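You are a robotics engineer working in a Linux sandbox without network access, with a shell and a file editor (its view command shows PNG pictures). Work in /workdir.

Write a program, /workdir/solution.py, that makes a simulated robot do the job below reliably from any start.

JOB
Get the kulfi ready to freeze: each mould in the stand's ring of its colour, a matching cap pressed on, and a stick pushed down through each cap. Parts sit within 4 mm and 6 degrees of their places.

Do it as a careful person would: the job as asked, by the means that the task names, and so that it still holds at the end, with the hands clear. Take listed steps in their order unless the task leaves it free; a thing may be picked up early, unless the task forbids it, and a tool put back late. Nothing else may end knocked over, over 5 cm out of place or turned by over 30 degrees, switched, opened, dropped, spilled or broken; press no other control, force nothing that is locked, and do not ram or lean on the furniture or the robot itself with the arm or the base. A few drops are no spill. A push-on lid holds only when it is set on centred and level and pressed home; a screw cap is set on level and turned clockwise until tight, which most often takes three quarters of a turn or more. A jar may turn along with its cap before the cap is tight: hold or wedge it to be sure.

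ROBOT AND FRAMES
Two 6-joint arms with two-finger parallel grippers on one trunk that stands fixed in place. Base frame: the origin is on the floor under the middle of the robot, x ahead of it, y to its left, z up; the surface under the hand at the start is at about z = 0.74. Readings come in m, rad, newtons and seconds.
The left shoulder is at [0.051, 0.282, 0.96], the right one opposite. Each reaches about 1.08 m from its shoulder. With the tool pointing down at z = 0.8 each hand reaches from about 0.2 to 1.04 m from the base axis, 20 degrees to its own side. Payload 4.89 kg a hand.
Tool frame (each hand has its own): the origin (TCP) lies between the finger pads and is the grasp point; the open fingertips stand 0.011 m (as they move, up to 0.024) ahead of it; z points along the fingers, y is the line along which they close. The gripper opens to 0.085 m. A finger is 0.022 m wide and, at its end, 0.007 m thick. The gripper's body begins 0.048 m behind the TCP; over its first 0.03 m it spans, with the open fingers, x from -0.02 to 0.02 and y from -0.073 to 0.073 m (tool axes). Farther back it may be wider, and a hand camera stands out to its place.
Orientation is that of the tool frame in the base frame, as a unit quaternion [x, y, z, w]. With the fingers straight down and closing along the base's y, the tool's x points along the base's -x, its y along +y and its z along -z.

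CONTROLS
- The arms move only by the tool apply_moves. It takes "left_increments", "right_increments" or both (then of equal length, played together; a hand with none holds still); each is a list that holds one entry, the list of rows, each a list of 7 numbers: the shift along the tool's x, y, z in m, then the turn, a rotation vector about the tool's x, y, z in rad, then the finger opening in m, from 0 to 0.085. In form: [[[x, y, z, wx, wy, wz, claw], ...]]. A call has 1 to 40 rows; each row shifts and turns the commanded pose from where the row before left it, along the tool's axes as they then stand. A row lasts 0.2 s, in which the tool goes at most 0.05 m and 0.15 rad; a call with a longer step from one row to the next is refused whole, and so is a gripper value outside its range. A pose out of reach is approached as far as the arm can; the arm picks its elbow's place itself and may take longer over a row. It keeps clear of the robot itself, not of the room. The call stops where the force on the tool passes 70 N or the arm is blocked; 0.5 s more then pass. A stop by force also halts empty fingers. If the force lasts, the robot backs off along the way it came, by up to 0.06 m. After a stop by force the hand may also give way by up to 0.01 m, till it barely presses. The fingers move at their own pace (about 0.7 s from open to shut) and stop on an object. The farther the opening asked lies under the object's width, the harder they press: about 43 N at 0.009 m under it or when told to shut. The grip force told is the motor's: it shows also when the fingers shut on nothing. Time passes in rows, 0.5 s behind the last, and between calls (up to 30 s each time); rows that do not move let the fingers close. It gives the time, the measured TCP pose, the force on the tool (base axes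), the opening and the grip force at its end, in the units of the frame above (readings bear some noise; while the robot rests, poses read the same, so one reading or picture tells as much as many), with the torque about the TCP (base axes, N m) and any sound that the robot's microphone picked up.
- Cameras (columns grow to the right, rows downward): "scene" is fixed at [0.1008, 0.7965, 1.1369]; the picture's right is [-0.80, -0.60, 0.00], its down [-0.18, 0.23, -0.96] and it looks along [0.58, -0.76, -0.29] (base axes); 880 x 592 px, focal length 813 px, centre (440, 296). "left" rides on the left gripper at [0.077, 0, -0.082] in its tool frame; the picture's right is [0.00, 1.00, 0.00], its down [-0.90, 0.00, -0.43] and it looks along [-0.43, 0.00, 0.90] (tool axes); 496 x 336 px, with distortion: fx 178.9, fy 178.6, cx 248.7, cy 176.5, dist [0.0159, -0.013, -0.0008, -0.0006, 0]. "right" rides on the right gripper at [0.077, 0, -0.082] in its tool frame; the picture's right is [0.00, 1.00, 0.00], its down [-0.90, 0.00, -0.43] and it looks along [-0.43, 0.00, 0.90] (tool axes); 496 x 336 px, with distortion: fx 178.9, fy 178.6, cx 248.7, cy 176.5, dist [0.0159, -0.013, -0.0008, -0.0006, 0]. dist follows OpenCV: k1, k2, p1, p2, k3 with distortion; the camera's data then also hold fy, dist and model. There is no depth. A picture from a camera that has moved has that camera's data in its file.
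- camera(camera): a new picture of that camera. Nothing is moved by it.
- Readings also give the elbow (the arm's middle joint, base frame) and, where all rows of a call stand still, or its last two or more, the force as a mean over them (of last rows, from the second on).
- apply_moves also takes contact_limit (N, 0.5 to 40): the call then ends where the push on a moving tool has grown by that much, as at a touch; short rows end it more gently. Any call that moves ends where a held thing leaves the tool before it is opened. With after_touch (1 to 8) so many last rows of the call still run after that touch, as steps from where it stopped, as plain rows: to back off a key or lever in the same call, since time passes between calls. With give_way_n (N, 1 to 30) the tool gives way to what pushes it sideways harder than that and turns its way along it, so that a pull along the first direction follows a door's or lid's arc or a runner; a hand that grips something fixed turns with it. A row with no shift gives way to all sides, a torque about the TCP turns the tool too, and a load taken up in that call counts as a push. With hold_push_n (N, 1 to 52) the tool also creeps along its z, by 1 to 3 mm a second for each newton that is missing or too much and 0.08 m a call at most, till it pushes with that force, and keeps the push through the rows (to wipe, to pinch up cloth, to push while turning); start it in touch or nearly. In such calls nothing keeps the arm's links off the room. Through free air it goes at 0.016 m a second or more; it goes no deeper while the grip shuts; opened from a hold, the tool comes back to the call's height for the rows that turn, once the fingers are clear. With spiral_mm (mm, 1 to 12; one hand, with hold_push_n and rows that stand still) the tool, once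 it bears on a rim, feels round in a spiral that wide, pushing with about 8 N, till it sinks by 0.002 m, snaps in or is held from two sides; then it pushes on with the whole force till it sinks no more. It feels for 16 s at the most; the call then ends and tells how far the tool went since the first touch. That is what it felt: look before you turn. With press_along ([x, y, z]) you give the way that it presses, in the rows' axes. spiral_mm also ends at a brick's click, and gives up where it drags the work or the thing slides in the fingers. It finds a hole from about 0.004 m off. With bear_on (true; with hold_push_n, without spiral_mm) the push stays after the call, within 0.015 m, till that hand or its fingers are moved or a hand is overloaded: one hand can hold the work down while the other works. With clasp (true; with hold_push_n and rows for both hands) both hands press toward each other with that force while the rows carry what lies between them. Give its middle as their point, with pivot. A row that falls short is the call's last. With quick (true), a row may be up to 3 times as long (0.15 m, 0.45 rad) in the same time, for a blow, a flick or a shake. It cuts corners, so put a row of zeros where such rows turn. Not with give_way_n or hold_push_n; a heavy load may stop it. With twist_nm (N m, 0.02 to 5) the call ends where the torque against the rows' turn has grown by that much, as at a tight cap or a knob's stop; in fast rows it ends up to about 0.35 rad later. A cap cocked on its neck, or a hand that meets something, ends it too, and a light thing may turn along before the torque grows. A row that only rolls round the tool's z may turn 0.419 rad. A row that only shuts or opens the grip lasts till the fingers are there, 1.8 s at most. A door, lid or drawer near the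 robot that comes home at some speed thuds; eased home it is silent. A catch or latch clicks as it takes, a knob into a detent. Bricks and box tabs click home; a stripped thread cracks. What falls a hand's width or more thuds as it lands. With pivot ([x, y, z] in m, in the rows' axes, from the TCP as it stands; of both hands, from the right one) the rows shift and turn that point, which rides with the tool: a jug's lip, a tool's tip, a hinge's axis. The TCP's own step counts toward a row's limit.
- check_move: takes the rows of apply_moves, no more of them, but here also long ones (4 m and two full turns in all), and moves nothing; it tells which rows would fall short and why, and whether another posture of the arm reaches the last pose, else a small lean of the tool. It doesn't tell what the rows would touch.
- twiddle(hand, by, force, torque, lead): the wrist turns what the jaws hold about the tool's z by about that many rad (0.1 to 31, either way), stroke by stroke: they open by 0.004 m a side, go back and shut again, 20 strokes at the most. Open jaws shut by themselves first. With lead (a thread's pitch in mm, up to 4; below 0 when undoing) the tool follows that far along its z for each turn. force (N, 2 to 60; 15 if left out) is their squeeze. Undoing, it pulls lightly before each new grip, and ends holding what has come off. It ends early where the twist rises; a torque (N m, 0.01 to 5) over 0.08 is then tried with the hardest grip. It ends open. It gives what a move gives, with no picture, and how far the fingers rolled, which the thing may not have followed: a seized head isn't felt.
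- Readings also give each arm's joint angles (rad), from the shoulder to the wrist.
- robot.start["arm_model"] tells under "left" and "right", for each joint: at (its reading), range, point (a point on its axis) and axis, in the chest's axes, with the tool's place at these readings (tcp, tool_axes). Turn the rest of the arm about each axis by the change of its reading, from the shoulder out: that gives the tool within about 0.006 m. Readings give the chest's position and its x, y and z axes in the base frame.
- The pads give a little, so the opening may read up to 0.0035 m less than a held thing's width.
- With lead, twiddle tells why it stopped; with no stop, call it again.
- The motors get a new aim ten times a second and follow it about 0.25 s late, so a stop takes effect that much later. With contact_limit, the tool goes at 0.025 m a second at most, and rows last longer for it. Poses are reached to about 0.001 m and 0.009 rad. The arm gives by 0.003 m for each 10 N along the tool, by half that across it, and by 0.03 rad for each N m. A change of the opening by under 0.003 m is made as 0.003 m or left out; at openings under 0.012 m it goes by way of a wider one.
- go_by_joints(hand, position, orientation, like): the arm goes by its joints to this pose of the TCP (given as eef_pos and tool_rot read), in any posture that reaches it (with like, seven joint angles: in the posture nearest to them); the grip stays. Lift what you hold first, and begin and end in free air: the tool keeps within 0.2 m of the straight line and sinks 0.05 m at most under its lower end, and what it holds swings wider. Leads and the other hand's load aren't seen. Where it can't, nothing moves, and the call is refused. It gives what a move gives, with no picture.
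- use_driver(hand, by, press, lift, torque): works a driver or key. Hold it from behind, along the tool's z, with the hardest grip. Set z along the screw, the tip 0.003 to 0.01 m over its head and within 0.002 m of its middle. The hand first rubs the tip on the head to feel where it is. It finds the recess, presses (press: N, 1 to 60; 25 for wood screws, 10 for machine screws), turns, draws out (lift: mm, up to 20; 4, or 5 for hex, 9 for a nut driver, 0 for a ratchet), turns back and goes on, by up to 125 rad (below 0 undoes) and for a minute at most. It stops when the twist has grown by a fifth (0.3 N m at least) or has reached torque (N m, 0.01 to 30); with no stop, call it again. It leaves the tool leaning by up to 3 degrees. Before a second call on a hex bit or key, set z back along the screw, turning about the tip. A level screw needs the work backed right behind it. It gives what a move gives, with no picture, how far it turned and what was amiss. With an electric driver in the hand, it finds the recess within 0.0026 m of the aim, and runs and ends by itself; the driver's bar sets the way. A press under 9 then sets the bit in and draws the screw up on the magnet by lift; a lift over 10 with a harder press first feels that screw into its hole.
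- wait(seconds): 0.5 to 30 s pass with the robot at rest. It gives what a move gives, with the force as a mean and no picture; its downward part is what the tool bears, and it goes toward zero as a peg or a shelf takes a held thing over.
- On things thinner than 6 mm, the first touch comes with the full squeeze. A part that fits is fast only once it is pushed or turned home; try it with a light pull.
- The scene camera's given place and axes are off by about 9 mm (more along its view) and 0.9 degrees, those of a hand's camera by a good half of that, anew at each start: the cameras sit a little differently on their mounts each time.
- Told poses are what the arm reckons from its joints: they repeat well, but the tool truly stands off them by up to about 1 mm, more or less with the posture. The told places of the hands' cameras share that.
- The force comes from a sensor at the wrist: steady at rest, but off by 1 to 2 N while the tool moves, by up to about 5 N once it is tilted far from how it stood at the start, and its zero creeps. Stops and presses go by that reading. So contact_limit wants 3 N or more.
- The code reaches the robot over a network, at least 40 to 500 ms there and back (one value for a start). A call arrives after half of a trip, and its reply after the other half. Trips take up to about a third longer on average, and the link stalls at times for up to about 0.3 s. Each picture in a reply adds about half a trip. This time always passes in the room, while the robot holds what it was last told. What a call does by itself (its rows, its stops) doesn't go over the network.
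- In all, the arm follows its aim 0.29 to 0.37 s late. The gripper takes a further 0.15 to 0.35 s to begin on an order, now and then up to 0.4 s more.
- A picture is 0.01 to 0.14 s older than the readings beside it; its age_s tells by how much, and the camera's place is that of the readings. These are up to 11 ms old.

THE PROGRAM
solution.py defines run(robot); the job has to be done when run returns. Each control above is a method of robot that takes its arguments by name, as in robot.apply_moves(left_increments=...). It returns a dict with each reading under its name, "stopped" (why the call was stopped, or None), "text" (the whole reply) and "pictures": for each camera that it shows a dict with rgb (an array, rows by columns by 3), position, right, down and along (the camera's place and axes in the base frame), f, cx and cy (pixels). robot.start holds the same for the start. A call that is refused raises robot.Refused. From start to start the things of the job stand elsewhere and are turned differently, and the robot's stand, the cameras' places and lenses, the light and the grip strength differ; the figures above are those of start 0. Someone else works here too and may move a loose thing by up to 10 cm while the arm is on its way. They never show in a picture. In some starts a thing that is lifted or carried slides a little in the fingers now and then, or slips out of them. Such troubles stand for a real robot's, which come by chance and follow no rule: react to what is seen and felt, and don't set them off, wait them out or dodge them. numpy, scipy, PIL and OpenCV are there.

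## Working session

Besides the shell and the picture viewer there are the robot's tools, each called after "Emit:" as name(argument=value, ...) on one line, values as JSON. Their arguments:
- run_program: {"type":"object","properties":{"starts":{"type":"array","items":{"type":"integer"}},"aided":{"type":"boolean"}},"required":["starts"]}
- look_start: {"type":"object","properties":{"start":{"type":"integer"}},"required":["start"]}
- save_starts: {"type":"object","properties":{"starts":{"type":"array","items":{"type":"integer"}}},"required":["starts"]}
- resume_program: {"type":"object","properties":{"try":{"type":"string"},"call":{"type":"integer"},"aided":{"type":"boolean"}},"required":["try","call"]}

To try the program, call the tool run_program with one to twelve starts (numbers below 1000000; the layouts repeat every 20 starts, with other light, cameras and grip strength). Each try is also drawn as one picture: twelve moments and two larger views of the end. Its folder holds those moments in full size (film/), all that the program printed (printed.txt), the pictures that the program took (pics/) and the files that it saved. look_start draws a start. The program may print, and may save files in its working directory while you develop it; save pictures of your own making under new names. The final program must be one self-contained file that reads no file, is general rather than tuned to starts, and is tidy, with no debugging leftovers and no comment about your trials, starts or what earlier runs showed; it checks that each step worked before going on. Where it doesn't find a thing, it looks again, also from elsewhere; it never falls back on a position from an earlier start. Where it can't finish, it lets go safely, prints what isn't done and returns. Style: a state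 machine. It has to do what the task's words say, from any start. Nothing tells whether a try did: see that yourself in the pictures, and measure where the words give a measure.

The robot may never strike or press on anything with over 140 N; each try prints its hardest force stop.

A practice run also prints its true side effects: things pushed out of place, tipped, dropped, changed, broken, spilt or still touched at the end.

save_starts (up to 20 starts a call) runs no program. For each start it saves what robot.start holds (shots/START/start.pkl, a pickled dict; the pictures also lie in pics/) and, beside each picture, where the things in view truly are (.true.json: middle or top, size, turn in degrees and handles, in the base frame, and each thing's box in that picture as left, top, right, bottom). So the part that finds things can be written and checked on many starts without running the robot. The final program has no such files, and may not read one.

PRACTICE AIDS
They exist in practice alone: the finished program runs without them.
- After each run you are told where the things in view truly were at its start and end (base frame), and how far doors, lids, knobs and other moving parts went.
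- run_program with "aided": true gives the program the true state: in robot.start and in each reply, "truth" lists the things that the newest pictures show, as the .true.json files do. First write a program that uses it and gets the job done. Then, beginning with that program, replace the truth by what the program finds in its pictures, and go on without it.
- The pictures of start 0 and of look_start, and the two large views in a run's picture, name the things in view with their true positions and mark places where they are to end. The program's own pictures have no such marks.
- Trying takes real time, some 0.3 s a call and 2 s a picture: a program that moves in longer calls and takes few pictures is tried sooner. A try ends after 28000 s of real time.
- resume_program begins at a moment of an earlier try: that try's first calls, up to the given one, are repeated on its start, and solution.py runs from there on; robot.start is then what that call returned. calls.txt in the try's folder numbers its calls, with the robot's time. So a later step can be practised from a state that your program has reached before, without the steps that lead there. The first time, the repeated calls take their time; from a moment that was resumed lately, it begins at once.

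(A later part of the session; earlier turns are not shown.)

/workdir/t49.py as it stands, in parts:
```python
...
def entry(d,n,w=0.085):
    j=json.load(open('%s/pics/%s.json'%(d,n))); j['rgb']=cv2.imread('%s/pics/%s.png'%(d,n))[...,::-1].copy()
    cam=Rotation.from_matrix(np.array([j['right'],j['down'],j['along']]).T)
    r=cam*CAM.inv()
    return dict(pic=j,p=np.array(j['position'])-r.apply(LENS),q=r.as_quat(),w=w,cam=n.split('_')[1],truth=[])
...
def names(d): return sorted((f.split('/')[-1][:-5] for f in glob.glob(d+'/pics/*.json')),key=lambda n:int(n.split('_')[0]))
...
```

```bash
cd /workdir; cat src/a_base.py; cat src/b_vision.py
```

```text
"""Kulfi set: moulds into their rings, caps pressed on, sticks pushed through the caps."""
from collections import Counter
from dataclasses import dataclass, field, replace
from enum import Enum, auto
from itertools import product
from typing import NamedTuple

import cv2
import numpy as np
from scipy.ndimage import gaussian_filter1d, map_coordinates
from scipy.optimize import least_squares, linear_sum_assignment
from scipy.spatial.transform import Rotation

UP = np.array([0.0, 0.0, 1.0])
DOWNWARD = Rotation.from_quat([0, 1, 0, 0])


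class Setback(Exception):
    """A step did not work; the state machine may try it again."""


# ------------------------------------------------------------------ geometry

def unit(v):
    return v / np.maximum(np.linalg.norm(v, axis=-1, keepdims=True), 1e-12)


def level(angle):
    """The level unit vector(s) at this bearing."""
    return np.stack([np.cos(angle), np.sin(angle), np.zeros_like(angle)], -1)


def bearing(v):
    return np.arctan2(v[1], v[0])


def wrap(angle):
    return (angle + np.pi) % (2 * np.pi) - np.pi


def apart(a, b):
    """Level distance."""
    return np.linalg.norm((np.asarray(a)[..., :2] - np.asarray(b)[..., :2]), axis=-1)


def swing(axis):
    """The shortest rotation that takes UP to this unit vector."""
    sine = np.hypot(axis[0], axis[1])
    hinge = np.array([-axis[1], axis[0], 0.0]) / sine if sine > 1e-9 else level(0.0)
    return Rotation.from_rotvec(hinge * np.arctan2(sine, axis[2]))


def attitude(heading, lean=0.0, axis=UP):
    """The tool points down the axis, its camera faces `heading`, its fingers lean that way."""
    return swing(axis) * Rotation.from_euler("ZY", [heading, -lean]) * DOWNWARD


@dataclass(frozen=True)
class Pose:
    p: np.ndarray
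    r: Rotation

    def outer(self, local):
        return self.p + self.r.apply(local)

    def inner(self, point):
        return self.r.inv().apply(point - self.p)

    def shifted(self, by):
        return Pose(self.p + by, self.r)

    def at_height(self, z):
        return Pose(np.array([self.p[0], self.p[1], z]), self.r)

    @property
    def back(self):
        """From the fingers toward the wrist."""
        return -self.r.apply(UP)


# ------------------------------------------------------------------ pictures

COLOURS = ("pink", "green", "orange")
WHITE, WOOD = 3, 4


class View:
    """A hand camera's picture, with the camera's place corrected by its measured mount."""

    def __init__(self, picture, arm):
        self.arm, self.tool, self.gap = arm, arm.pose, float(arm.reading("grip_width"))
        self.raw = np.asarray(picture["rgb"], np.uint8)
        self.told_place = np.array(picture["position"], float)
        self.told_axes = Rotation.from_matrix(
            np.array([picture["right"], picture["down"], picture["along"]], float).T).as_matrix()
        self.focal = np.array([picture["f"], picture.get("fy", picture["f"])], float)
        self.centre = np.array([picture["cx"], picture["cy"]], float)
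        self.dist = np.array(picture.get("dist", np.zeros(5)), float)
        self.remount(arm.mount)
        self.develop()

    def remount(self, mount):
        self.place = self.told_place + self.told_axes @ mount[:3]
        self.axes = self.told_axes @ Rotation.from_rotvec(mount[3:]).as_matrix()

    def develop(self):
        """White-balance the picture, rate each pixel's colour and mask the fingers."""
        self.rgb = self.raw * self.arm.balance.astype(np.float32)
        r, g, b = cv2.split(cv2.GaussianBlur(self.rgb, (0, 0), 0.7))
        total = r + g + b + 20
        low, high = np.minimum(np.minimum(r, g), b), np.maximum(np.maximum(r, g), b)
        vivid = np.maximum(((r - g) / self.rgb.mean() - 0.42) / 0.2, ((r - b) / (r + 12) - 0.56) / 0.14)
        self.tints = np.clip(np.dstack([
            np.minimum(0.6 * (r - g), b - g) / total / 0.06,
            (g - np.maximum(r, b)) / total / 0.08,
            np.minimum(vivid, np.minimum(g - b, r - 1.2 * g) / total / 0.03),
            np.minimum((low / (high + 5) - 0.72) / 0.12, (low - 45) / 25),
            ((g - b) / self.rgb.mean() - 0.25) / 0.15]), 0, 1)
        self.tints[..., WOOD] *= 1 - self.tints[..., :3].max(-1)
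        self.straw = (2 * g - r - b) / total / 0.03
        self.shade = np.log((cv2.merge([r, g, b]) + 15) / (self.rgb.mean() + 15))
        half = self.gap / 2
        edge = np.array([[0.013, half - 0.002, 0.027 - 0.3 * half], [0.013, half + 0.011, 0.027 - 0.3 * half],
                         [0.015, half + 0.02, 0.005 - 0.3 * half], [0.018, 0.056 + 0.45 * half, -0.035 - 0.3 * half],
                         [0.018, 0.075, -0.075], [0.035, max(half - 0.009, 0.0), -0.075],
                         [-0.013, max(half - 0.002, 0.0), 0.02 - 0.3 * half]])
        self.clear = np.ones(self.raw.shape[:2], np.uint8)
        for side in (1, -1):
            outline = self.project(self.tool.outer(edge * [1, side, 1]))
            cv2.fillPoly(self.clear, [np.round(outline).astype(np.int32)], 0)
        self.clear[[0, 1, -2, -1]] = self.clear[:, [0, 1, -2, -1]] = self.clear[-45:] = 0

    def project(self, points):
        q = (points - self.place) @ self.axes
        x, y = np.moveaxis(q[..., :2] / np.maximum(q[..., 2:], 1e-3), -1, 0)
        k1, k2, p1, p2, k3 = self.dist
        rr = np.minimum(x * x + y * y, 3.5)
        gain = 1 + rr * (k1 + rr * (k2 + rr * k3))
        bent = [x * gain + 2 * p1 * x * y + p2 * (rr + 2 * x * x),
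                y * gain + 2 * p2 * x * y + p1 * (rr + 2 * y * y)]
        return np.stack(bent, -1) * self.focal + self.centre

    def sight(self, pixel):
        """The direction in which a pixel looks."""
        matrix = np.array([[self.focal[0], 0, self.centre[0]], [0, self.focal[1], self.centre[1]], [0, 0, 1]])
        return unit(self.axes @ [*cv2.undistortPoints(np.reshape(pixel, (1, 1, 2)), matrix, self.dist).ravel(), 1])

    def sees(self, pixels):
        """Which pixels lie in the picture and clear of the fingers."""
        column, row = np.moveaxis(np.clip(np.round(pixels), 0, np.array(self.clear.shape[::-1]) - 1), -1, 0)
        return self.clear[row.astype(int), column.astype(int)] > 0

    def sample(self, image, pixels):
        where = [pixels[..., 1], pixels[..., 0]]
        return np.stack([map_coordinates(image[..., k], where, order=1, mode="nearest")
                         for k in range(image.shape[2])], -1)

    def cover(self, drums):
        """For each pixel, the top of the tallest drum that it shows, or zero."""
        tops = np.zeros(self.clear.shape, np.float32)
        for rims in sorted((drum.rims() for drum in drums), key=lambda rims: rims[:, 2].max()):
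            cv2.fillConvexPoly(tops, cv2.convexHull(np.round(self.project(rims)).astype(np.int32)), rims[:, 2].max())
        return tops


class Grid:
    """A level grid over the work area, onto which pictures are laid."""

    def __init__(self, low=(0.28, -0.60), high=(1.06, 0.85), pitch=0.003):
        self.pitch = pitch
        self.xy = np.stack(np.meshgrid(np.arange(low[0], high[0], pitch), np.arange(low[1], high[1], pitch),
                                       indexing="ij"), -1)

    def points(self, z):
        return np.dstack([self.xy, np.full(self.xy.shape[:2], z)])

    def lay(self, view, image, z):
        """The image on the plane at this height, and where it is really seen."""
        pixels = view.project(self.points(z)).astype(np.float32)
        return np.atleast_3d(cv2.remap(image, pixels, None, cv2.INTER_LINEAR)), view.sees(pixels).astype(np.float32)

    def ring_mean(self, values, seen, inner, outer):
        """Around each cell, the mean over a ring and the share of that ring which is seen."""
        span = int(outer / self.pitch) + 1
        radius = np.hypot(*np.mgrid[-span:span + 1, -span:span + 1]) * self.pitch
        kernel = ((radius >= inner) & (radius <= outer)).astype(np.float32)
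        kernel /= kernel.sum()
        share = cv2.filter2D(seen, -1, kernel, borderType=cv2.BORDER_CONSTANT)
        total = cv2.filter2D(values * seen[..., None], -1, kernel, borderType=cv2.BORDER_CONSTANT)
        return total.reshape(values.shape) / np.maximum(share, 0.3)[..., None], share

    def peaks(self, score, floor, spacing, most=24):
        """(value, xy) of the local maxima, best first."""
        score, found = score.copy(), []
        while score.max() > floor and len(found) < most:
            cell = np.unravel_index(score.argmax(), score.shape)
            found.append((float(score[cell]), self.xy[cell]))
            score[apart(self.xy, self.xy[cell]) < spacing] = floor
        return found


# ------------------------------------------------------------------ fitting outlines

class Drum(NamedTuple):
    """A solid cylinder, from `low` to `high` along its axis."""
    origin: np.ndarray
    axis: np.ndarray
    radius: float
    low: float
    high: float

    def rims(self):
        ends = self.origin + np.outer([self.low, self.high], self.axis)
        return np.concatenate([circle(end, self.axis, self.radius, 24) for end in ends])

    def grown(self, margin):
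        return Drum(self.origin, self.axis, self.radius + margin, self.low - margin, self.high)

    def blocks(self, eye, points, skin=0.0004):
        """Whether the drum lies before each point, and whether on its line of sight at all."""
        start, ray = eye - self.origin, points - eye
        rise, height = ray @ self.axis, start @ self.axis
        rise = np.where(abs(rise) < 1e-9, 1e-9, rise)
        ends = np.sort([(self.low + skin - height) / rise, (self.high - skin - height) / rise], axis=0)
        start, ray = start - height * self.axis, ray - rise[:, None] * self.axis
        square = np.maximum((ray * ray).sum(-1), 1e-12)
        nearest = -(ray @ start) / square
        room = (self.radius - skin) ** 2 - (start @ start - nearest ** 2 * square)
        half = np.sqrt(np.maximum(room, 0) / square)
        enter, leave = np.maximum(ends[0], nearest - half), np.minimum(ends[1], nearest + half)
        hit = (room > 0) & (enter < leave) & (leave > 0)
        return hit & (enter < 1), hit


class Obstacles:
    """Drums on a table, which other things have to keep clear of."""

    def __init__(self, drums, table):
        self.origin, self.axis, self.radius, self.low, self.high = map(np.array, zip(*drums))
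        self.table = table

    def distance(self, points):
        offset = points[..., None, :] - self.origin
        along = (offset * self.axis).sum(-1)
        beside = np.sqrt(((offset ** 2).sum(-1) - along ** 2).clip(0)) - self.radius
        return np.hypot(beside.clip(0), np.maximum(self.low - along, along - self.high).clip(0)).min(-1)

    def room(self, middles, radii):
        return np.minimum(self.distance(middles), middles[..., 2] - self.table) - radii


def blocked(drums, eye, points):
    before, in_line = np.zeros((2, len(points)), bool)
    for drum in drums:
        a, b = drum.blocks(eye, points)
        before, in_line = before | a, in_line | b
    return before, in_line


def circle(centre, axis, radius, count=48):
    return centre + radius * swing(axis).apply(level(np.arange(count) * 2 * np.pi / count))


@dataclass
class Contour:
    """A circular edge of a model. Where it lies against one of the `own` drums it is left out."""
    points: np.ndarray
    tint: int = None
    own: tuple = ()


def find_edges(view, pixels, normals, tint, reach):
    """For each pixel, how far out along its normal the edge lies, and whether there is one."""
    steps = np.arange(-reach - 1, reach + 1.01, 0.25)
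    line = pixels[:, None] + steps[:, None] * normals[:, None]
    profile = np.sqrt(view.sample(view.rgb, line) + 10)
    strength = np.linalg.norm(gaussian_filter1d(profile, 2.5, axis=1, order=1, mode="nearest"), axis=-1) * 4
    if tint is not None:
        tinted = view.sample(view.tints[..., tint:tint + 1], line)[..., 0]
        fall = -gaussian_filter1d(tinted, 4, axis=1, order=1, mode="nearest") * 4
        strength *= np.clip(fall / 0.08, 0.15, 1)
    strength, steps = strength[:, 3:-3], steps[3:-3]
    best = strength.argmax(1)
    inside = (best > 0) & (best < len(steps) - 1)
    best = best.clip(1, len(steps) - 2)
    before, peak, after = (strength[np.arange(len(best)), best + k] for k in (-1, 0, 1))
    offset = steps[best] + 0.125 * (before - after) / np.minimum(before - 2 * peak + after, -1e-9)
    return offset, inside & (peak > 0.3)


@dataclass
class Fit:
    values: np.ndarray
    support: float
    count: int


def fit_outlines(views, model, guess, leeway, reaches, screens=()):
    """Fit model(values, view) -> (contours, drums) to the edges in the views.

    `leeway` tells how far each value may plausibly lie from the guess; `screens` may hide the model."""
    values = guess = np.array(guess, float)
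    support, count = 0.0, 0
    for reach in reaches:
        marks, count = [], 0
        for view in views:
            contours, drums = model(values, view)
            for index, contour in enumerate(contours):
                pixels = view.project(contour.points)
                along = np.roll(pixels, -1, 0) - np.roll(pixels, 1, 0)
                normals = unit(along[:, ::-1] * [1, -1])
                normals *= np.sign(((pixels - pixels.mean(0)) * normals).sum())
                shown = view.sees(pixels) & ~blocked([*drums, *screens], view.place, contour.points)[0]
                shown &= ~blocked(contour.own, view.place, contour.points)[1]
                if shown.any():
                    offset, sharp = find_edges(view, pixels[shown], normals[shown], contour.tint, reach)
                    kept = np.flatnonzero(shown)[sharp]
                    marks.append((view, index, kept, pixels[kept] + offset[sharp, None] * normals[kept], normals[kept]))
                    count += int(shown.sum())
        if sum(len(mark[2]) for mark in marks) < 12:
            return Fit(values, 0.0, count)

        def misses(trial):
            shapes = {view: model(trial, view)[0] for view in views}
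            return np.concatenate([((view.project(shapes[view][index].points[kept]) - edge) * normal).sum(-1)
                                   for view, index, kept, edge, normal in marks])

        gaps = misses(values)
        slopes = np.stack([(misses(values + 1e-6 * e) - gaps) / 1e-6 for e in np.eye(len(values))], -1) * leeway
        step = np.zeros(len(values))
        for scale in np.geomspace(reach, 0.12 * reach + 0.1, 8):
            weight = 1 / (1 + ((gaps + slopes @ step) / scale) ** 2)
            step = np.linalg.solve((slopes.T * weight) @ slopes + np.eye(len(step)),
                                   -(slopes.T * weight) @ gaps - (values - guess) / leeway)
        values = values + step * leeway
        support = float((abs(gaps + slopes @ step) < 0.7).sum() / count)
    return Fit(values, support, count)
```

```bash
cd /workdir; for s in 305 312; do echo == $s; grep -n "camera" runs/025_start$s/calls.txt | awk '{printf "%s ", $0; if (NR%3==0) print ""}' | sed -n 1,70p | cut -c1-200 | tail -45; done; head -30 runs/025_start305/calls.txt; cat dev.py
```

```text
== 305
322:322 634.6 s camera 325:325 643.3 s camera 342:342 685.6 s camera 
345:345 694.2 s camera 353:353 709.0 s camera 364:364 727.5 s camera 
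366:366 729.4 s camera 368:368 731.5 s camera 370:370 734.0 s camera 
373:373 737.2 s camera 378:378 745.7 s camera 381:381 748.9 s camera 
383:383 751.2 s camera 386:386 754.4 s camera 388:388 761.1 s camera 
391:391 764.1 s camera 394:394 767.3 s camera 396:396 769.0 s camera 
401:401 777.9 s camera 403:403 779.8 s camera 406:406 783.2 s camera 
408:408 784.9 s camera 411:411 798.2 s camera 413:413 801.7 s camera 
421:421 820.5 s camera 429:429 837.6 s camera 431:431 839.6 s camera 
433:433 841.5 s camera 435:435 843.7 s camera 437:437 845.6 s camera 
439:439 847.8 s camera 441:441 849.7 s camera 443:443 851.9 s camera 
446:446 855.1 s camera 448:448 856.8 s camera 450:450 858.9 s camera 
453:453 862.5 s camera 456:456 865.7 s camera 461:461 874.2 s camera 
463:463 876.3 s camera 466:466 880.0 s camera 468:468 882.0 s camera 
470:470 888.8 s camera 472:472 890.7 s camera 474:474 892.8 s camera 
477:477 895.6 s camera 482:482 904.5 s camera 484:484 906.4 s camera 
487:487 909.8 s camera 489:489 911.5 s camera 494:494 950.6 s camera 
496:496 953.7 s camera 498:498 956.8 s camera 500:500 959.9 s camera 
502:502 963.8 s camera 504:504 965.9 s camera 506:506 976.5 s camera 
508:508 979.6 s camera 510:510 982.6 s camera 512:512 985.7 s camera 
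515:515 990.8 s camera 517:517 992.9 s camera 520:520 1005.9 s camera 
522:522 1009.0 s camera 524:524 1012.1 s camera 526:526 1015.2 s camera 
528:528 1019.0 s camera 530:530 1021.1 s camera 533:533 1030.6 s camera 
535:535 1033.7 s camera 537:537 1036.8 s camera 539:539 1039.9 s camera 
541:541 1043.8 s camera 543:543 1045.9 s camera 548:548 1064.2 s camera 
550:550 1067.4 s camera 552:552 1070.4 s camera 554:554 1073.5 s camera 
556:556 1077.4 s camera 558:558 1079.5 s camera 561:561 1090.1 s camera 
563:563 1093.6 s camera 571:571 1112.7 s camera 579:579 1130.6 s camera 
584:584 1143.3 s camera 586:586 1146.8 s camera 594:594 1166.9 s camera 
603:603 1187.5 s camera 606:606 1194.0 s camera 608:608 1197.4 s camera 
615:615 1216.5 s camera 624:624 1237.2 s camera 627:627 1243.4 s camera 
629:629 1246.8 s camera 637:637 1266.8 s camera 646:646 1287.4 s camera 
649:649 1293.3 s camera 651:651 1296.9 s camera 658:658 1314.6 s camera 
668:668 1336.6 s camera 673:673 1347.2 s camera 675:675 1348.9 s camera 
677:677 1351.0 s camera 680:680 1354.6 s camera 682:682 1356.7 s camera 
687:687 1365.2 s camera 689:689 1367.3 s camera 691:691 1369.6 s camera 
693:693 1371.7 s camera 696:696 1379.2 s camera 699:699 1382.3 s camera 
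701:701 1384.4 s camera 704:704 1387.2 s camera 709:709 1396.1 s camera 
711:711 1398.0 s camera 713:713 1400.2 s camera 716:716 1403.0 s camera 
719:719 1439.0 s camera 721:721 1442.1 s camera 723:723 1445.2 s camera 
725:725 1448.3 s camera 727:727 1452.1 s camera 730:730 1455.4 s camera 
735:735 1473.2 s camera 737:737 1476.4 s camera 739:739 1479.5 s camera 
741:741 1482.6 s camera 743:743 1486.5 s camera 745:745 1488.6 s camera 
748:748 1501.9 s camera 750:750 1505.0 s camera 752:752 1508.2 s camera 
754:754 1511.3 s camera 756:756 1515.2 s camera 759:759 1518.4 s camera 
== 312
317:317 640.8 s camera 320:320 649.4 s camera 334:334 686.8 s camera 
338:338 696.7 s camera 345:345 710.6 s camera 357:357 731.5 s camera 
359:359 733.7 s camera 362:362 737.1 s camera 364:364 739.7 s camera 
367:367 743.1 s camera 371:371 751.2 s camera 373:373 753.2 s camera 
375:375 755.6 s camera 377:377 757.8 s camera 379:379 764.9 s camera 
381:381 766.7 s camera 383:383 768.9 s camera 385:385 770.7 s camera 
389:389 779.1 s camera 391:391 780.9 s camera 394:394 784.6 s camera 
396:396 786.4 s camera 398:398 799.6 s camera 400:400 803.2 s camera 
407:407 821.9 s camera 416:416 840.8 s camera 418:418 843.1 s camera 
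420:420 845.0 s camera 422:422 847.3 s camera 424:424 849.1 s camera 
426:426 851.4 s camera 428:428 853.6 s camera 430:430 856.0 s camera 
433:433 859.6 s camera 435:435 861.6 s camera 437:437 863.8 s camera 
440:440 867.6 s camera 442:442 869.8 s camera 447:447 879.3 s camera 
450:450 882.5 s camera 452:452 884.8 s camera 455:455 888.2 s camera 
457:457 894.9 s camera 460:460 897.9 s camera 462:462 900.2 s camera 
465:465 903.1 s camera 469:469 911.4 s camera 472:472 914.4 s camera 
474:474 916.8 s camera 476:476 918.6 s camera 479:479 954.9 s camera 
481:481 958.1 s camera 483:483 961.3 s camera 485:485 964.6 s camera 
487:487 968.6 s camera 489:489 970.8 s camera 491:491 981.8 s camera 
493:493 985.0 s camera 495:495 988.2 s camera 498:498 992.7 s camera 
500:500 996.8 s camera 502:502 999.0 s camera 505:505 1014.8 s camera 
507:507 1018.0 s camera 510:510 1022.3 s camera 512:512 1025.5 s camera 
514:514 1029.5 s camera 516:516 1031.7 s camera 519:519 1044.4 s camera 
521:521 1047.5 s camera 523:523 1050.7 s camera 525:525 1054.0 s camera 
527:527 1057.9 s camera 529:529 1060.1 s camera 532:532 1072.6 s camera 
534:534 1075.9 s camera 536:536 1079.2 s camera 538:538 1082.4 s camera 
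540:540 1086.4 s camera 542:542 1088.6 s camera 545:545 1101.8 s camera 
547:547 1105.4 s camera 554:554 1124.1 s camera 563:563 1142.4 s camera 
568:568 1156.0 s camera 570:570 1159.6 s camera 577:577 1178.7 s camera 
586:586 1199.5 s camera 588:588 1205.0 s camera 591:591 1209.8 s camera 
598:598 1229.2 s camera 606:606 1248.7 s camera 609:609 1255.0 s camera 
611:611 1258.6 s camera 618:618 1277.3 s camera 627:627 1298.3 s camera 
629:629 1303.2 s camera 631:631 1306.8 s camera 639:639 1325.7 s camera 
648:648 1346.5 s camera 653:653 1357.2 s camera 655:655 1359.3 s camera 
658:658 1362.7 s camera 661:661 1366.6 s camera 663:663 1368.8 s camera 
668:668 1378.2 s camera 670:670 1380.3 s camera 672:672 1382.8 s camera 
674:674 1385.0 s camera 676:676 1392.1 s camera 678:678 1393.9 s camera 
680:680 1396.1 s camera 682:682 1397.9 s camera 687:687 1407.4 s camera 
690:690 1411.3 s camera 692:692 1413.9 s camera 695:695 1417.8 s camera 
698:698 1429.6 s camera 700:700 1433.2 s camera 704:704 1438.2 s camera 
706:706 1440.1 s camera 709:709 1443.4 s camera 712:712 1447.2 s camera 
715:715 1450.6 s camera 720:720 1459.2 s camera 723:723 1462.6 s camera 
726:726 1466.2 s camera 728:728 1468.4 s camera 730:730 1475.1 s camera 
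732:732 1476.9 s camera 734:734 1479.2 s camera 736:736 1481.0 s camera 
741:741 1490.2 s camera 744:744 1493.4 s camera 746:746 1495.8 s camera 
1 2.7 s apply_moves
2 4.3 s apply_moves
3 4.4 s camera
4 6.6 s apply_moves
5 6.7 s camera
6 10.1 s apply_moves
7 10.2 s camera
8 11.8 s apply_moves
9 11.9 s camera
10 15.5 s apply_moves
11 15.6 s camera
12 19.2 s apply_moves
13 19.4 s camera
14 21.0 s apply_moves
15 21.1 s camera
16 24.5 s apply_moves
17 24.6 s camera
18 30.0 s apply_moves
19 34.9 s apply_moves
20 35.0 s camera
21 38.4 s apply_moves
22 38.5 s camera
23 40.1 s apply_moves
24 40.2 s camera
25 43.8 s apply_moves
26 43.9 s camera
27 47.5 s apply_moves
28 47.6 s camera
29 49.2 s apply_moves
30 49.2 s camera
import pickle,cv2,numpy as np,glob,sys
from mont import mont
np.set_printoptions(precision=4,suppress=True,linewidth=220)
def load(d):
    L=pickle.load(open(glob.glob(d if '/' in d else f'runs/*_start{d}')[-1]+'/log.pkl','rb'))
    for e in L:
        if 'pic' in e and e['pic']['rgb'].ndim<3: e['pic']['rgb']=cv2.imdecode(e['pic']['rgb'],1)
    return L
def bgr(e): return np.ascontiguousarray(e['pic']['rgb'][...,::-1])
import os
exec(''.join(open('/workdir/src/'+f).read() for f in sorted(os.listdir('/workdir/src')) if f.endswith('.py')))
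class FakeArm:
    def __init__(s): s.mount=np.zeros(6); s.balance=np.ones(3)
    def reading(s,n): return s.w
    def view(s,e):
        if 'state' in e:
            h=e['cam']; st=e['state']; e.update(p=np.array(st[h+'_eef_pos']),q=st[h+'_tool_rot'],w=st[h+'_grip_width'],truth=st.get('truth'))
        s.pose=Pose(e['p'],Rotation.from_quat(e['q'])); s.w=e['w']; v=View(e['pic'],s); v.e=e; return v
def truth(e,n): return [t for t in e['truth'] if n in t['name']]
def tintpic(v):
    t=v.tints; im=t[...,0:1]*[255,0,255]+t[...,1:2]*[0,255,0]+t[...,2:3]*[0,140,255]+t[...,3:4]*[110,110,110]
    im=im.clip(0,255); return im.astype(np.uint8)
def masked(v):
    im=bgr(v.e).copy(); c=cv2.Canny(v.clear*255,50,100)>0; im[c]=[0,0,255]; return im
def calibrated(L):
    out={}
    for h in('left','right'):
        A=FakeArm(); V=[A.view(e) for e in L if e['cam']==h and e['tag']=='cal']
        A.stand=solve_mount(A,V,Stand(np.array([0,0,TABLE_HEIGHT+PLATE_RISE]),0.5)); out[h]=A
    return out
def overlay(v,contours,drums=(),c=None,half=45,sc=5):
    px=np.concatenate([v.project(k.points)[~blocked(drums,v.place,k.points)[0]&~blocked(k.own,v.place,k.points)[1]] for k in contours]); c=(px.mean(0) if c is None else v.project(c)).round().astype(int)
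    im=cv2.copyMakeBorder(bgr(v.e),200,200,200,200,0)[c[1]+200-half:c[1]+200+half,c[0]+200-half:c[0]+200+half]
    im=cv2.resize(im,None,fx=sc,fy=sc,interpolation=cv2.INTER_CUBIC)
    for p in px: cv2.circle(im,tuple((((p-c+half+.5)*sc-.5)).round().astype(int)),1,(255,255,0),-1)
    return im
def rv(e):
    A=FakeArm(); A.mount=e['mount']; A.balance=e['balance']; v=A.view(e); v.stand=Stand(*e['stand'])
    v.held=e['held'] and Part(*e['held']).carried_to(v.tool); v.part=e['part'] and Part(*e['part']); v.loose=[Part(*p) for p in e['loose']]; return v
def crop(v,c,half=40,sc=5,pts=()):
    c=np.round(v.project(c)).astype(int)
    im=cv2.copyMakeBorder(bgr(v.e),300,300,300,300,0)[c[1]+300-half:c[1]+300+half,c[0]+300-half:c[0]+300+half]
    im=cv2.resize(im,None,fx=sc,fy=sc,interpolation=cv2.INTER_CUBIC)
    for p,col in pts:
        for q in np.atleast_2d(v.project(p)): cv2.circle(im,tuple((((q-c+half+.5)*sc-.5)).round().astype(int)),2,col,-1)
    return im
def alljob():
    g=globals(); exec(open('/workdir/src/c_arm.py').read()+open('/workdir/src/d_plan.py').read()+open('/workdir/src/e_job.py').read(),g)
def lines(d): return open(d+'/log.txt').read().split('\n')
def vecs(l):
    import re; return [np.array(x.split(),float) for x in re.findall(r'\[([^\]]*)\]',l)]
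def surveys(d,tags=('survey',)):
    """groups of consecutive survey(+search) views"""
    L=load(d); out=[]; cur=[]
    for e in L:
        if e['tag'] in tags: cur.append(e)
        elif cur: out.append(cur); cur=[]
    if cur: out.append(cur)
    return out
def alltruth(es,n):
    T=[]
    for e in es:
        for t in truth(e,n):
            if not any(t['name']==u['name'] and np.linalg.norm(np.subtract(t['centre'],u['centre']))<0.004 for u in T): T.append(t)
    return T
```

```bash
cd /workdir; cat src/b_xparts.py
```

```text
# ------------------------------------------------------------------ the stand

TABLE_HEIGHT = 0.74
PLATE_RISE, PLATE_RADIUS, BASE_RADIUS = 0.078, 0.090, 0.076
RING_PITCH, RING_RADIUS, HOLE_RADIUS = 0.062, 0.0272, 0.0205
MOULD_RADIUS, MOULD_LENGTH, RIM_RISE = 0.022, 0.098, 0.026
FLANGE_RADIUS, FLANGE_TOP, FLANGE_FOOT = 0.0244, -0.024, -0.026
CAP_RADIUS, CAP_SKIRT, CAP_SEAT = 0.0238, 0.0125, 0.0025
BOSS_RADIUS, BORE_RADIUS, BOSS_HEIGHT = 0.007, 0.005, 0.0078
STICK_RADIUS, STICK_LENGTH, STICK_PROUD = 0.003, 0.125, 0.047
HOLDER_FLOOR, HOLDER_TOP, HOLDER_PITCH = 0.008, 0.038, 0.036
BOARD_REACH, HOLDER_SETBACK = 0.117, 0.086
EMPTY, FILLED, CAPPED, FINISHED = range(4)
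MOULD, CAP, STICK = range(3)
KINDS, LENGTHS = ("mould", "cap", "stick"), (MOULD_LENGTH, CAP_SKIRT, STICK_LENGTH)
USUAL_HEIGHTS = (PLATE_RISE + RIM_RISE, 0.019, HOLDER_FLOOR + STICK_LENGTH)


@dataclass
class Stand:
    """The plate's middle, the bearing of the first ring, and how far each ring has got."""
    centre: np.ndarray
    angle: float
    stages: list = field(default_factory=lambda: [EMPTY] * 6)

    @property
    def table(self):
        return self.centre[2] - PLATE_RISE

    def rings(self):
        return self.centre + RING_PITCH * level(self.angle + np.arange(6) * np.pi / 3)

    def moved(self, values):
        return Stand(np.array(values[:3]), float(values[3]), self.stages)

    def load(self, k):
        """The drums that stand in ring k."""
        rim = self.rings()[k] + RIM_RISE * UP
        boss = CAP_SEAT + BOSS_HEIGHT
        return [Drum(rim, UP, MOULD_RADIUS, -RIM_RISE, 0), Drum(rim, UP, CAP_RADIUS, CAP_SEAT - CAP_SKIRT, CAP_SEAT),
                Drum(rim, UP, STICK_RADIUS + 0.001, 0, boss + STICK_PROUD)][:self.stages[k]]

    def screens(self):
        """The drums by which the stand hides what lies around it."""
        return [Drum(self.centre, UP, PLATE_RADIUS, -PLATE_RISE, 0)] + [d for k in range(6) for d in self.load(k)]

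    def frame(self):
        """The drums that make up the stand itself."""
        return [Drum(self.centre, UP, PLATE_RADIUS, -0.004, 0), Drum(self.centre, UP, 0.01, -PLATE_RISE, 0.023),
                Drum(self.centre, UP, BASE_RADIUS, -PLATE_RISE, 0.005 - PLATE_RISE)]

    def backdrop(self, colour):
        """Drums that cover the rings of this colour."""
        return [Drum(ring, UP, RING_RADIUS + 0.001, -0.002, 0.001) for ring in self.rings()[colour::3]]

    def parts(self):
        return [self.seated(kind, k) for k, stage in enumerate(self.stages) for kind in range(stage)]

    def seated(self, kind, k):
        """A part as it sits when it is home in ring k."""
        rise = RIM_RISE + (0, CAP_SEAT, CAP_SEAT + BOSS_HEIGHT + STICK_PROUD)[kind]
        return Part(kind, None if kind == STICK else k % 3, self.rings()[k] + rise * UP, UP)

    def shape(self):
        plate = Drum(self.centre, UP, PLATE_RADIUS, -0.004, 0)
        contours, drums = [Contour(circle(self.centre, UP, PLATE_RADIUS, 72), None, (plate,))], []
        for k, ring in enumerate(self.rings()):
            drums += self.load(k)
            contours.append(Contour(circle(ring, UP, RING_RADIUS), k % 3))
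        return contours, drums


def fit_stand(view, stand, height_leeway, reaches, screens=()):
    fit = fit_outlines([view], lambda values, _: stand.moved(values).shape(), [*stand.centre, stand.angle],
                       np.array([0.01, 0.01, height_leeway, 0.1]), reaches, screens)
    return stand.moved(fit.values), fit


def find_stand(view, stand, height_leeway=0.0002, screens=()):
    """The stand as this view shows it, wherever it is, or None."""
    grid = Grid()
    low, seen = grid.lay(view, view.tints, stand.centre[2])
    rings = grid.ring_mean(low, seen, HOLE_RADIUS - 0.002, RING_RADIUS + 0.002)[0]
    loads = grid.ring_mean(*grid.lay(view, view.tints, stand.centre[2] + 0.02), 0, MOULD_RADIUS)[0]
    white = grid.ring_mean(low, seen, 0, 0.032)[0][..., WHITE]
    angles = stand.angle + np.radians(np.arange(-90, 90, 6))
    scores = np.zeros((len(angles), *white.shape), np.float32)
    for score, angle in zip(scores, angles):
        for k, stage in enumerate(stand.stages):
            shift = np.round(RING_PITCH * level(angle + k * np.pi / 3)[:2] / grid.pitch).astype(int)
            response = np.minimum((rings if stage == EMPTY else loads)[..., k % 3], 0.7)
            score += np.roll(response, -shift, (0, 1)) * (0.4 + 0.6 * white) / 4.2
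    for _, xy in grid.peaks(scores.max(0), 0.25, 0.03)[:3]:
        angle = angles[scores[:, apart(grid.xy, xy) == 0].argmax()]
        found, fit = fit_stand(view, stand.moved([*xy, stand.centre[2], angle]), height_leeway, (6, 4, 3, 2), screens)
        if fit.support > 0.6 and fit.count > 120:
            return found
    return None


def solve_mount(arm, views, stand):
    """Measure how the camera sits on the hand from views of the stand; the stand, or None."""
    sights = [(view, find_stand(view, stand, 0.01)) for view in views]
    sights = [(view, view.project(seen.rings()), seen) for view, seen in sights if seen]
    if len(sights) < len(views) - 1:
        return None
    leeway = np.array([0.006, 0.006, 0.012, 0.012, 0.012, 0.012, 0.05, 0.05, 0.0003, 0.3])
    guess = np.array([*np.zeros(6), *sights[-1][2].centre[:2], stand.centre[2], sights[-1][2].angle])

    def model(values, view):
        view.remount(values[:6])
        return stand.moved(values[6:])

    def misses(values):
        gaps = [view.project(model(values, view).rings()) - pixels for view, pixels, _ in sights]
        return np.concatenate([*np.reshape(gaps, (len(gaps), -1)), 0.3 * (values - guess) / leeway])

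    rough = least_squares(misses, guess, x_scale=leeway)
    if abs(rough.fun).max() > 2.5:
        return None
    fit = fit_outlines(views, lambda values, view: model(values, view).shape(), rough.x, leeway, (2, 1.5))
    if fit.support < 0.7:
        return None
    arm.mount, stand = fit.values[:6], stand.moved(fit.values[6:])
    plate = np.median([view.sample(view.raw, view.project(circle(stand.centre, UP, 0.025))) for view in views], (0, 1))
    arm.balance = plate.mean() / plate
    return stand


# ------------------------------------------------------------------ the loose parts

@dataclass(frozen=True, eq=False)
class Part:
    """A part, placed by its head: a mould's rim, a cap's top face, a stick's upper end."""
    kind: int
    colour: int
    head: np.ndarray
    axis: np.ndarray
    fallen: bool = False

    @property
    def name(self):
        return "stick" if self.kind == STICK else f"{COLOURS[self.colour]} {KINDS[self.kind]}"

    @property
    def foot(self):
        return self.head - LENGTHS[self.kind] * self.axis

    @property
    def middle(self):
        return (self.head + self.foot) / 2

    @property
    def tilt(self):
        return np.arccos(np.clip(self.axis[2], -1, 1))

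    @property
    def lowest(self):
        return min(drum.rims()[:, 2].min() for drum in self.solids())

    def placed(self, head, axis):
        return replace(self, head=head, axis=axis)

    def reversed(self):
        return self.placed(self.foot, -self.axis)

    def held_at(self, pose):
        """From the base frame to the frame of a tool at this pose."""
        return self.placed(pose.inner(self.head), pose.r.inv().apply(self.axis))

    def carried_to(self, pose):
        """From the frame of a tool at this pose to the base frame."""
        return self.placed(pose.outer(self.head), pose.r.apply(self.axis))

    def drums(self):
        sizes = {MOULD: [(MOULD_RADIUS - 0.0005, FLANGE_TOP, 0), (FLANGE_RADIUS, FLANGE_FOOT, FLANGE_TOP)],
                 CAP: [(CAP_RADIUS, -CAP_SKIRT, 0), (BOSS_RADIUS, 0, BOSS_HEIGHT)],
                 STICK: [(STICK_RADIUS, -STICK_LENGTH, 0)]}[self.kind]
        return [Drum(self.head, self.axis, *size) for size in sizes]

    def solids(self):
        """Drums that hold all of the part."""
        steps = [(0.020, -0.05, -0.026), (0.016, -0.074, -0.05), (0.012, -MOULD_LENGTH, -0.074)] * (self.kind == MOULD)
        return self.drums() + [Drum(self.head, self.axis, *step) for step in steps]

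    def screens(self):
        """The drums by which the part hides other things, with some margin."""
        return [drum.grown(0.003) for drum in self.solids()]

    def shape(self, backdrop=()):
        """The outline of a mould or cap, save where it lies against a backdrop of its own colour."""
        drums = self.drums()
        body, own = drums[0], [*drums, *backdrop]
        flange = [(FLANGE_TOP, FLANGE_RADIUS), (FLANGE_FOOT, FLANGE_RADIUS)]
        edges = [(0, body.radius)] + (flange if self.kind == MOULD else [(body.low, body.radius)])
        contours = [Contour(circle(self.head + h * self.axis, self.axis, r), self.colour, own) for h, r in edges]
        if self.kind == CAP:
            contours.append(Contour(circle(self.head + BOSS_HEIGHT * self.axis, self.axis, BORE_RADIUS, 24)))
        return contours, drums


def fit_part(views, part, shift, tilt, reaches, screens=(), backdrop=()):
    """A mould or cap fitted to the views; it may lie about `shift` (x, y, z) and `tilt` from the guess."""
    frame = swing(part.axis)

    def placed(values):
        return part.placed(values[:3], frame.apply(unit(np.array([*values[3:], 1.0]))))

    fit = fit_outlines(views, lambda values, _: placed(values).shape(backdrop), [*part.head, 0, 0],
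                       np.array([*shift, tilt, tilt]), reaches, screens)
    return placed(fit.values), fit


def wall_tint(view, mould, screens):
    """How much of its colour a slanting view shows where a mould's wall should be."""
    wall = circle(mould.head - 0.003 * mould.axis, mould.axis, MOULD_RADIUS - 0.0018)
    tints = view.sample(view.tints, view.project(wall))[:, mould.colour]
    return np.average(tints, weights=1.001 - blocked(screens, view.place, wall)[0])


def shaft_cover(view, cap):
    """How fully something that rises from a cap's bore hides the cap's colour in a slanting view."""
    mouth = cap.head + BOSS_HEIGHT * UP
    lanes = np.outer(np.linspace(-0.002, 0.002, 5), unit(np.cross(UP, mouth - view.place)))
    pixels = view.project(mouth + np.linspace(0.003, 0.009, 7)[:, None, None] * UP + lanes)
    return (1 - view.sample(view.tints, pixels)[..., cap.colour]).mean(0).max() * view.sees(pixels).all()


def lay_beside(stand, view, grid, z):
    """A view's tints on the grid, leaving out what the stand hides."""
    tints, seen = grid.lay(view, view.tints[..., :4], z)
    hidden = blocked(stand.screens(), view.place, grid.points(z).reshape(-1, 3))[0]
    return tints, seen * ~hidden.reshape(seen.shape)


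def find_discs(views, kind, stand):
    """The upright moulds or caps that the views may show beside the stand, likeliest first."""
    grid = Grid()
    head = stand.table + USUAL_HEIGHTS[kind]
    middle = head - (0.012, 0.006)[kind]
    total, weight = 0.0, 0.0
    for view in views:
        tints, seen = lay_beside(stand, view, grid, middle)
        inside, share = grid.ring_mean(tints, seen, 0, 0.024)
        around = grid.ring_mean(tints, seen, 0.036, 0.044)[0]
        total += (inside - 0.7 * around - 0.7 * around[..., WHITE:]) * share[..., None] ** 2
        weight += share[..., None] ** 2
    score = total / np.maximum(weight, 0.8) * (apart(grid.xy, stand.centre) > PLATE_RADIUS)[..., None]
    shift, tilt = (((0.005, 0.005, 0.0003), 0.003), ((0.005, 0.005, 0.003), 0.1))[kind]
    found = []
    for colour in range(3):
        for _, xy in grid.peaks(score[..., colour], 0.22, 0.03)[:8]:
            guess = Part(kind, colour, np.array([*xy, head]), UP)
            part, fit = fit_part(views, guess, shift, tilt, (5, 4, 3, 2, 1.5), stand.screens())
            found.append((fit.support * min(1.0, fit.count / 150), part))
    kept = []
    for support, part in sorted(found, key=lambda entry: -entry[0]):
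        if support > 0.33 and all(apart(part.head, other.head) > 0.025 for other in kept):
            kept.append(part)
    return kept


def find_lodgers(views, stand):
    """The moulds that stand in rings which are thought to be empty."""
    found, screens = [], [drum for k in range(6) for drum in stand.load(k)]
    for k, colour in product([k for k in range(6) if stand.stages[k] == EMPTY], range(3)):
        mould = replace(stand.seated(MOULD, k), colour=colour)
        rims = mould.solids()[0].rims()
        tints = [wall_tint(view, mould, screens) for view in views if view.sees(view.project(rims)).all()]
        if min(tints, default=0) > 0.7:
            found.append(mould)
    return found


def stick_scores(views, grid, head, bed=None):
    """How much each cell looks, in its two best views, like an upright stick ending at `head` (in wood at `bed`)."""
    scores = []
    for view in views:
        side = 0.0065 * unit(np.cross(UP, grid.points(0) - view.place))
        ridges, shown = [], []
        for drop in (-0.016, -0.008, *np.linspace(0.002, 0.065, 8)):
            pixels = [view.project(grid.points(head - drop) + k * side).astype(np.float32) for k in (-1, 0, 1)]
            left, middle, right = (cv2.remap(view.straw, p, None, cv2.INTER_LINEAR) for p in pixels)
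            ridges.append(np.tanh(middle - np.maximum(left, right)).clip(-0.3))
            shown.append(view.sees(pixels[1]))
        score = np.mean(ridges[2:], 0) - 0.6 * np.mean(ridges[:2], 0).clip(0)
        if bed is not None:
            score *= grid.ring_mean(*grid.lay(view, view.tints[..., WOOD:], bed), 0.005, 0.011)[0][..., 0]
        oblique = np.clip(apart(grid.xy, view.place) / (view.place[2] - head) / 0.25, 0, 1) * np.all(shown, 0)
        scores.append(oblique * np.sqrt(score.clip(0)))
    return (np.sort(scores, 0)[-2:].prod(0) ** (1 / min(len(views), 2))).astype(np.float32)


def find_sticks(views, stand, rigour):
    """The sticks that stand in a row in their holder, likeliest first."""
    grid, head = Grid(pitch=0.002), stand.table + USUAL_HEIGHTS[STICK]
    score = stick_scores(views, grid, head, stand.table + HOLDER_TOP)
    score *= apart(grid.xy, stand.centre) > PLATE_RADIUS
    votes = cv2.dilate(score, np.ones((3, 3))) ** 4
    best, slots = 0.0, []
    for angle in np.radians(np.arange(0, 180, 1.5)):
        steps = np.round(np.outer(np.arange(6) - 2.5, level(angle)[:2]) * HOLDER_PITCH / grid.pitch).astype(int)
        row = sum(np.roll(votes, -step, (0, 1)) for step in steps)
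        if row.max() > best:
            best, slots = row.max(), grid.xy[np.unravel_index(row.argmax(), row.shape)] + steps * grid.pitch
    found = [peak for slot in slots for peak in grid.peaks(score * (apart(grid.xy, slot) < 0.005), 0.58 * rigour, 0.02)]
    return [Part(STICK, None, np.array([*xy, head]), UP) for _, xy in sorted(found, key=lambda p: -p[0])]


def refine_stick(views, stick):
    """An upright stick measured again near where it is thought to be, and its score."""
    grid = Grid(stick.head[:2] - 0.012, stick.head[:2] + 0.012, 0.0005)
    score = stick_scores(views, grid, stick.head[2])
    weight = (score - 0.85 * score.max()).clip(0) + 1e-12
    xy = (grid.xy * weight[..., None]).sum((0, 1)) / weight.sum()
    return stick.placed(np.array([*xy, stick.head[2]]), UP), float(score.max())


def held_tip(view, stick):
    """Where a held stick's tip is, seen against the white plate and at the depth expected, or None."""
    tip, shaft = view.project(np.array([stick.foot, stick.foot + 0.02 * stick.axis]))
    along = unit(tip - shaft)
    across = along[::-1] * [1, -1]
    rows, columns = np.arange(-24, 20, 0.25), np.arange(-9, 9.01, 0.25)
    pixels = tip + rows[:, None, None] * along + columns[:, None] * across
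    patch, coloured = view.sample(view.rgb, pixels), view.sample(view.tints[..., :3], pixels).max(-1)
    yellow = (patch[..., 0] - patch[..., 2]) / np.median(patch)
    radius = STICK_RADIUS * view.focal[0] / np.linalg.norm(stick.foot - view.place)
    half = int(round(4 * radius))
    gap = half + 8
    smooth = gaussian_filter1d(yellow, 3, axis=1, mode="nearest")
    ridge = (smooth[:, gap:-gap] - np.maximum(smooth[:, :-2 * gap], smooth[:, 2 * gap:])).clip(0)
    ridge *= 1 - cv2.dilate(coloured, np.ones((13, 13)))[:, gap:-gap]
    total = np.cumsum(ridge, 0) / 20
    end = 2 * total[20:-20] - total[:-40] - total[40:]
    row, column = np.add(np.unravel_index(end.argmax(), end.shape), (20, gap))
    if end.max() < 0.1:
        return None
    slope = gaussian_filter1d(yellow[max(row - 24, 0):row - 6].mean(0), 2, order=1, mode="nearest")
    middle = np.mean([steepest(-sign * slope, columns, column + sign * half) for sign in (-1, 1)])
    profile = yellow[:, abs(columns - middle) <= 1.3].mean(1)
    last = steepest(-gaussian_filter1d(profile, 2, order=1, mode="nearest"), rows, row)
    overhang = radius * (1 - np.linalg.norm(np.cross(unit(stick.foot - view.place), stick.axis)))
    sight = view.sight(tip + (last - overhang) * along + middle * across)
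    return view.place + sight * ((stick.foot - view.place) @ stick.axis) / (sight @ stick.axis)


def steepest(slope, places, near):
    """The middle of the slope's peak close to an index."""
    window = slice(max(near - 10, 0), near + 11)
    weight = (slope[window] - 0.5 * slope[window].max()).clip(0) + 1e-12
    return weight @ places[window] / weight.sum()


def find_card(views, stand):
    """Drums that cover the card which leans back behind the parts, found by its long white front edge."""
    grid = Grid(pitch=0.005)
    tints, seen = map(np.array, zip(*(lay_beside(stand, view, grid, stand.table) for view in views)))
    white = (tints[..., WHITE] * seen).sum(0) / (seen.sum(0) + 0.5)
    edge = (np.roll(white, -1, 0) - np.roll(white, 2, 0) > 0.55) & (grid.xy[..., 0] > stand.centre[0])
    edge = cv2.morphologyEx(edge.astype(np.uint8), cv2.MORPH_CLOSE, np.ones((1, 15)))
    count, labels, boxes, _ = cv2.connectedComponentsWithStats(edge)
    fronts = [labels == k for k in range(1, count) if boxes[k, cv2.CC_STAT_WIDTH] * grid.pitch > 0.2]
    feet = [grid.xy[front[:, j].argmax(), j] for front in fronts[:1] for j in np.flatnonzero(front.any(0))[::2]]
    slope = unit(np.array([0.45, 0.0, 1.0]))
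    return [Drum(np.array([x + 0.012, y, stand.table]), slope, 0.012, 0, 0.28) for x, y in feet]
```

```bash
cd /workdir; cat > t53.py <<'E'
from t49 import *
for s,lo,hi in ((305,555,690),(312,540,670)):
    d='runs/025_start%d'%s
    N=[n for n in names(d) if lo<=int(n.split('_')[0])<=hi]
    print(s,N)
    ims=[]
    for n in N[:20]:
        im=cv2.imread('%s/pics/%s.png'%(d,n)); cv2.putText(im,n,(5,20),0,0.6,(0,0,255),2); ims.append(cv2.resize(im,None,fx=0.7,fy=0.7))
    while len(ims)%5: ims.append(ims[0]*0)
    cv2.imwrite('pics/a%d.png'%s,np.vstack([np.hstack(ims[i:i+5]) for i in range(0,len(ims),5)]))
E
python t53.py
```

```text
305 ['555_right', '557_right', '559_right', '561_right', '563_right', '565_right', '568_right', '570_right', '574_right', '576_right', '578_right', '580_right', '582_right', '584_right', '587_right', '589_right', '591_right', '593_right', '595_right', '597_right', '603_left', '605_left', '607_left', '609_left', '611_left', '613_left', '616_left', '618_left', '626_left', '635_left', '640_right', '642_right', '650_right', '660_right', '663_right', '665_right', '672_right', '682_right', '685_right', '687_right']
312 ['540_right', '542_right', '544_right', '546_right', '548_right', '551_right', '553_right', '555_right', '559_left', '561_left', '564_left', '566_left', '568_left', '570_left', '573_left', '575_left', '577_left', '579_left', '581_left', '583_left', '587_left', '589_left', '591_left', '593_left', '595_left', '597_left', '600_left', '602_left', '609_left', '619_left', '624_right', '626_right', '633_right', '643_right', '645_right', '648_right', '655_right', '663_right', '666_right', '669_right']
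```

```bash
cd /workdir; cat > t53.py <<'E'
from t49 import *
for s,lo,hi in ((305,682,900),(312,655,900)):
    d='runs/025_start%d'%s
    N=[n for n in names(d) if lo<=int(n.split('_')[0])<=hi]
    print(s,N[:24])
    ims=[]
    for n in N[:20]:
        im=cv2.imread('%s/pics/%s.png'%(d,n)); cv2.putText(im,n,(5,20),0,0.6,(0,0,255),2); ims.append(cv2.resize(im,None,fx=0.7,fy=0.7))
    while len(ims)%5: ims.append(ims[0]*0)
    cv2.imwrite('pics/a%d.png'%s,np.vstack([np.hstack(ims[i:i+5]) for i in range(0,len(ims),5)]))
E
python t53.py
```

```text
305 ['682_right', '685_right', '687_right', '695_right', '704_right', '707_right', '709_right', '717_right', '727_right', '732_left', '734_left', '736_left', '739_left', '741_left', '746_right', '748_right', '750_right', '752_right', '756_right', '759_right', '761_right', '764_right', '769_left', '771_left']
312 ['655_right', '663_right', '666_right', '669_right', '676_right', '685_right', '687_right', '689_right', '698_right', '707_right', '712_left', '714_left', '717_left', '720_left', '722_left', '727_right', '729_right', '731_right', '733_right', '735_right', '737_right', '740_right', '742_right', '747_left']
```

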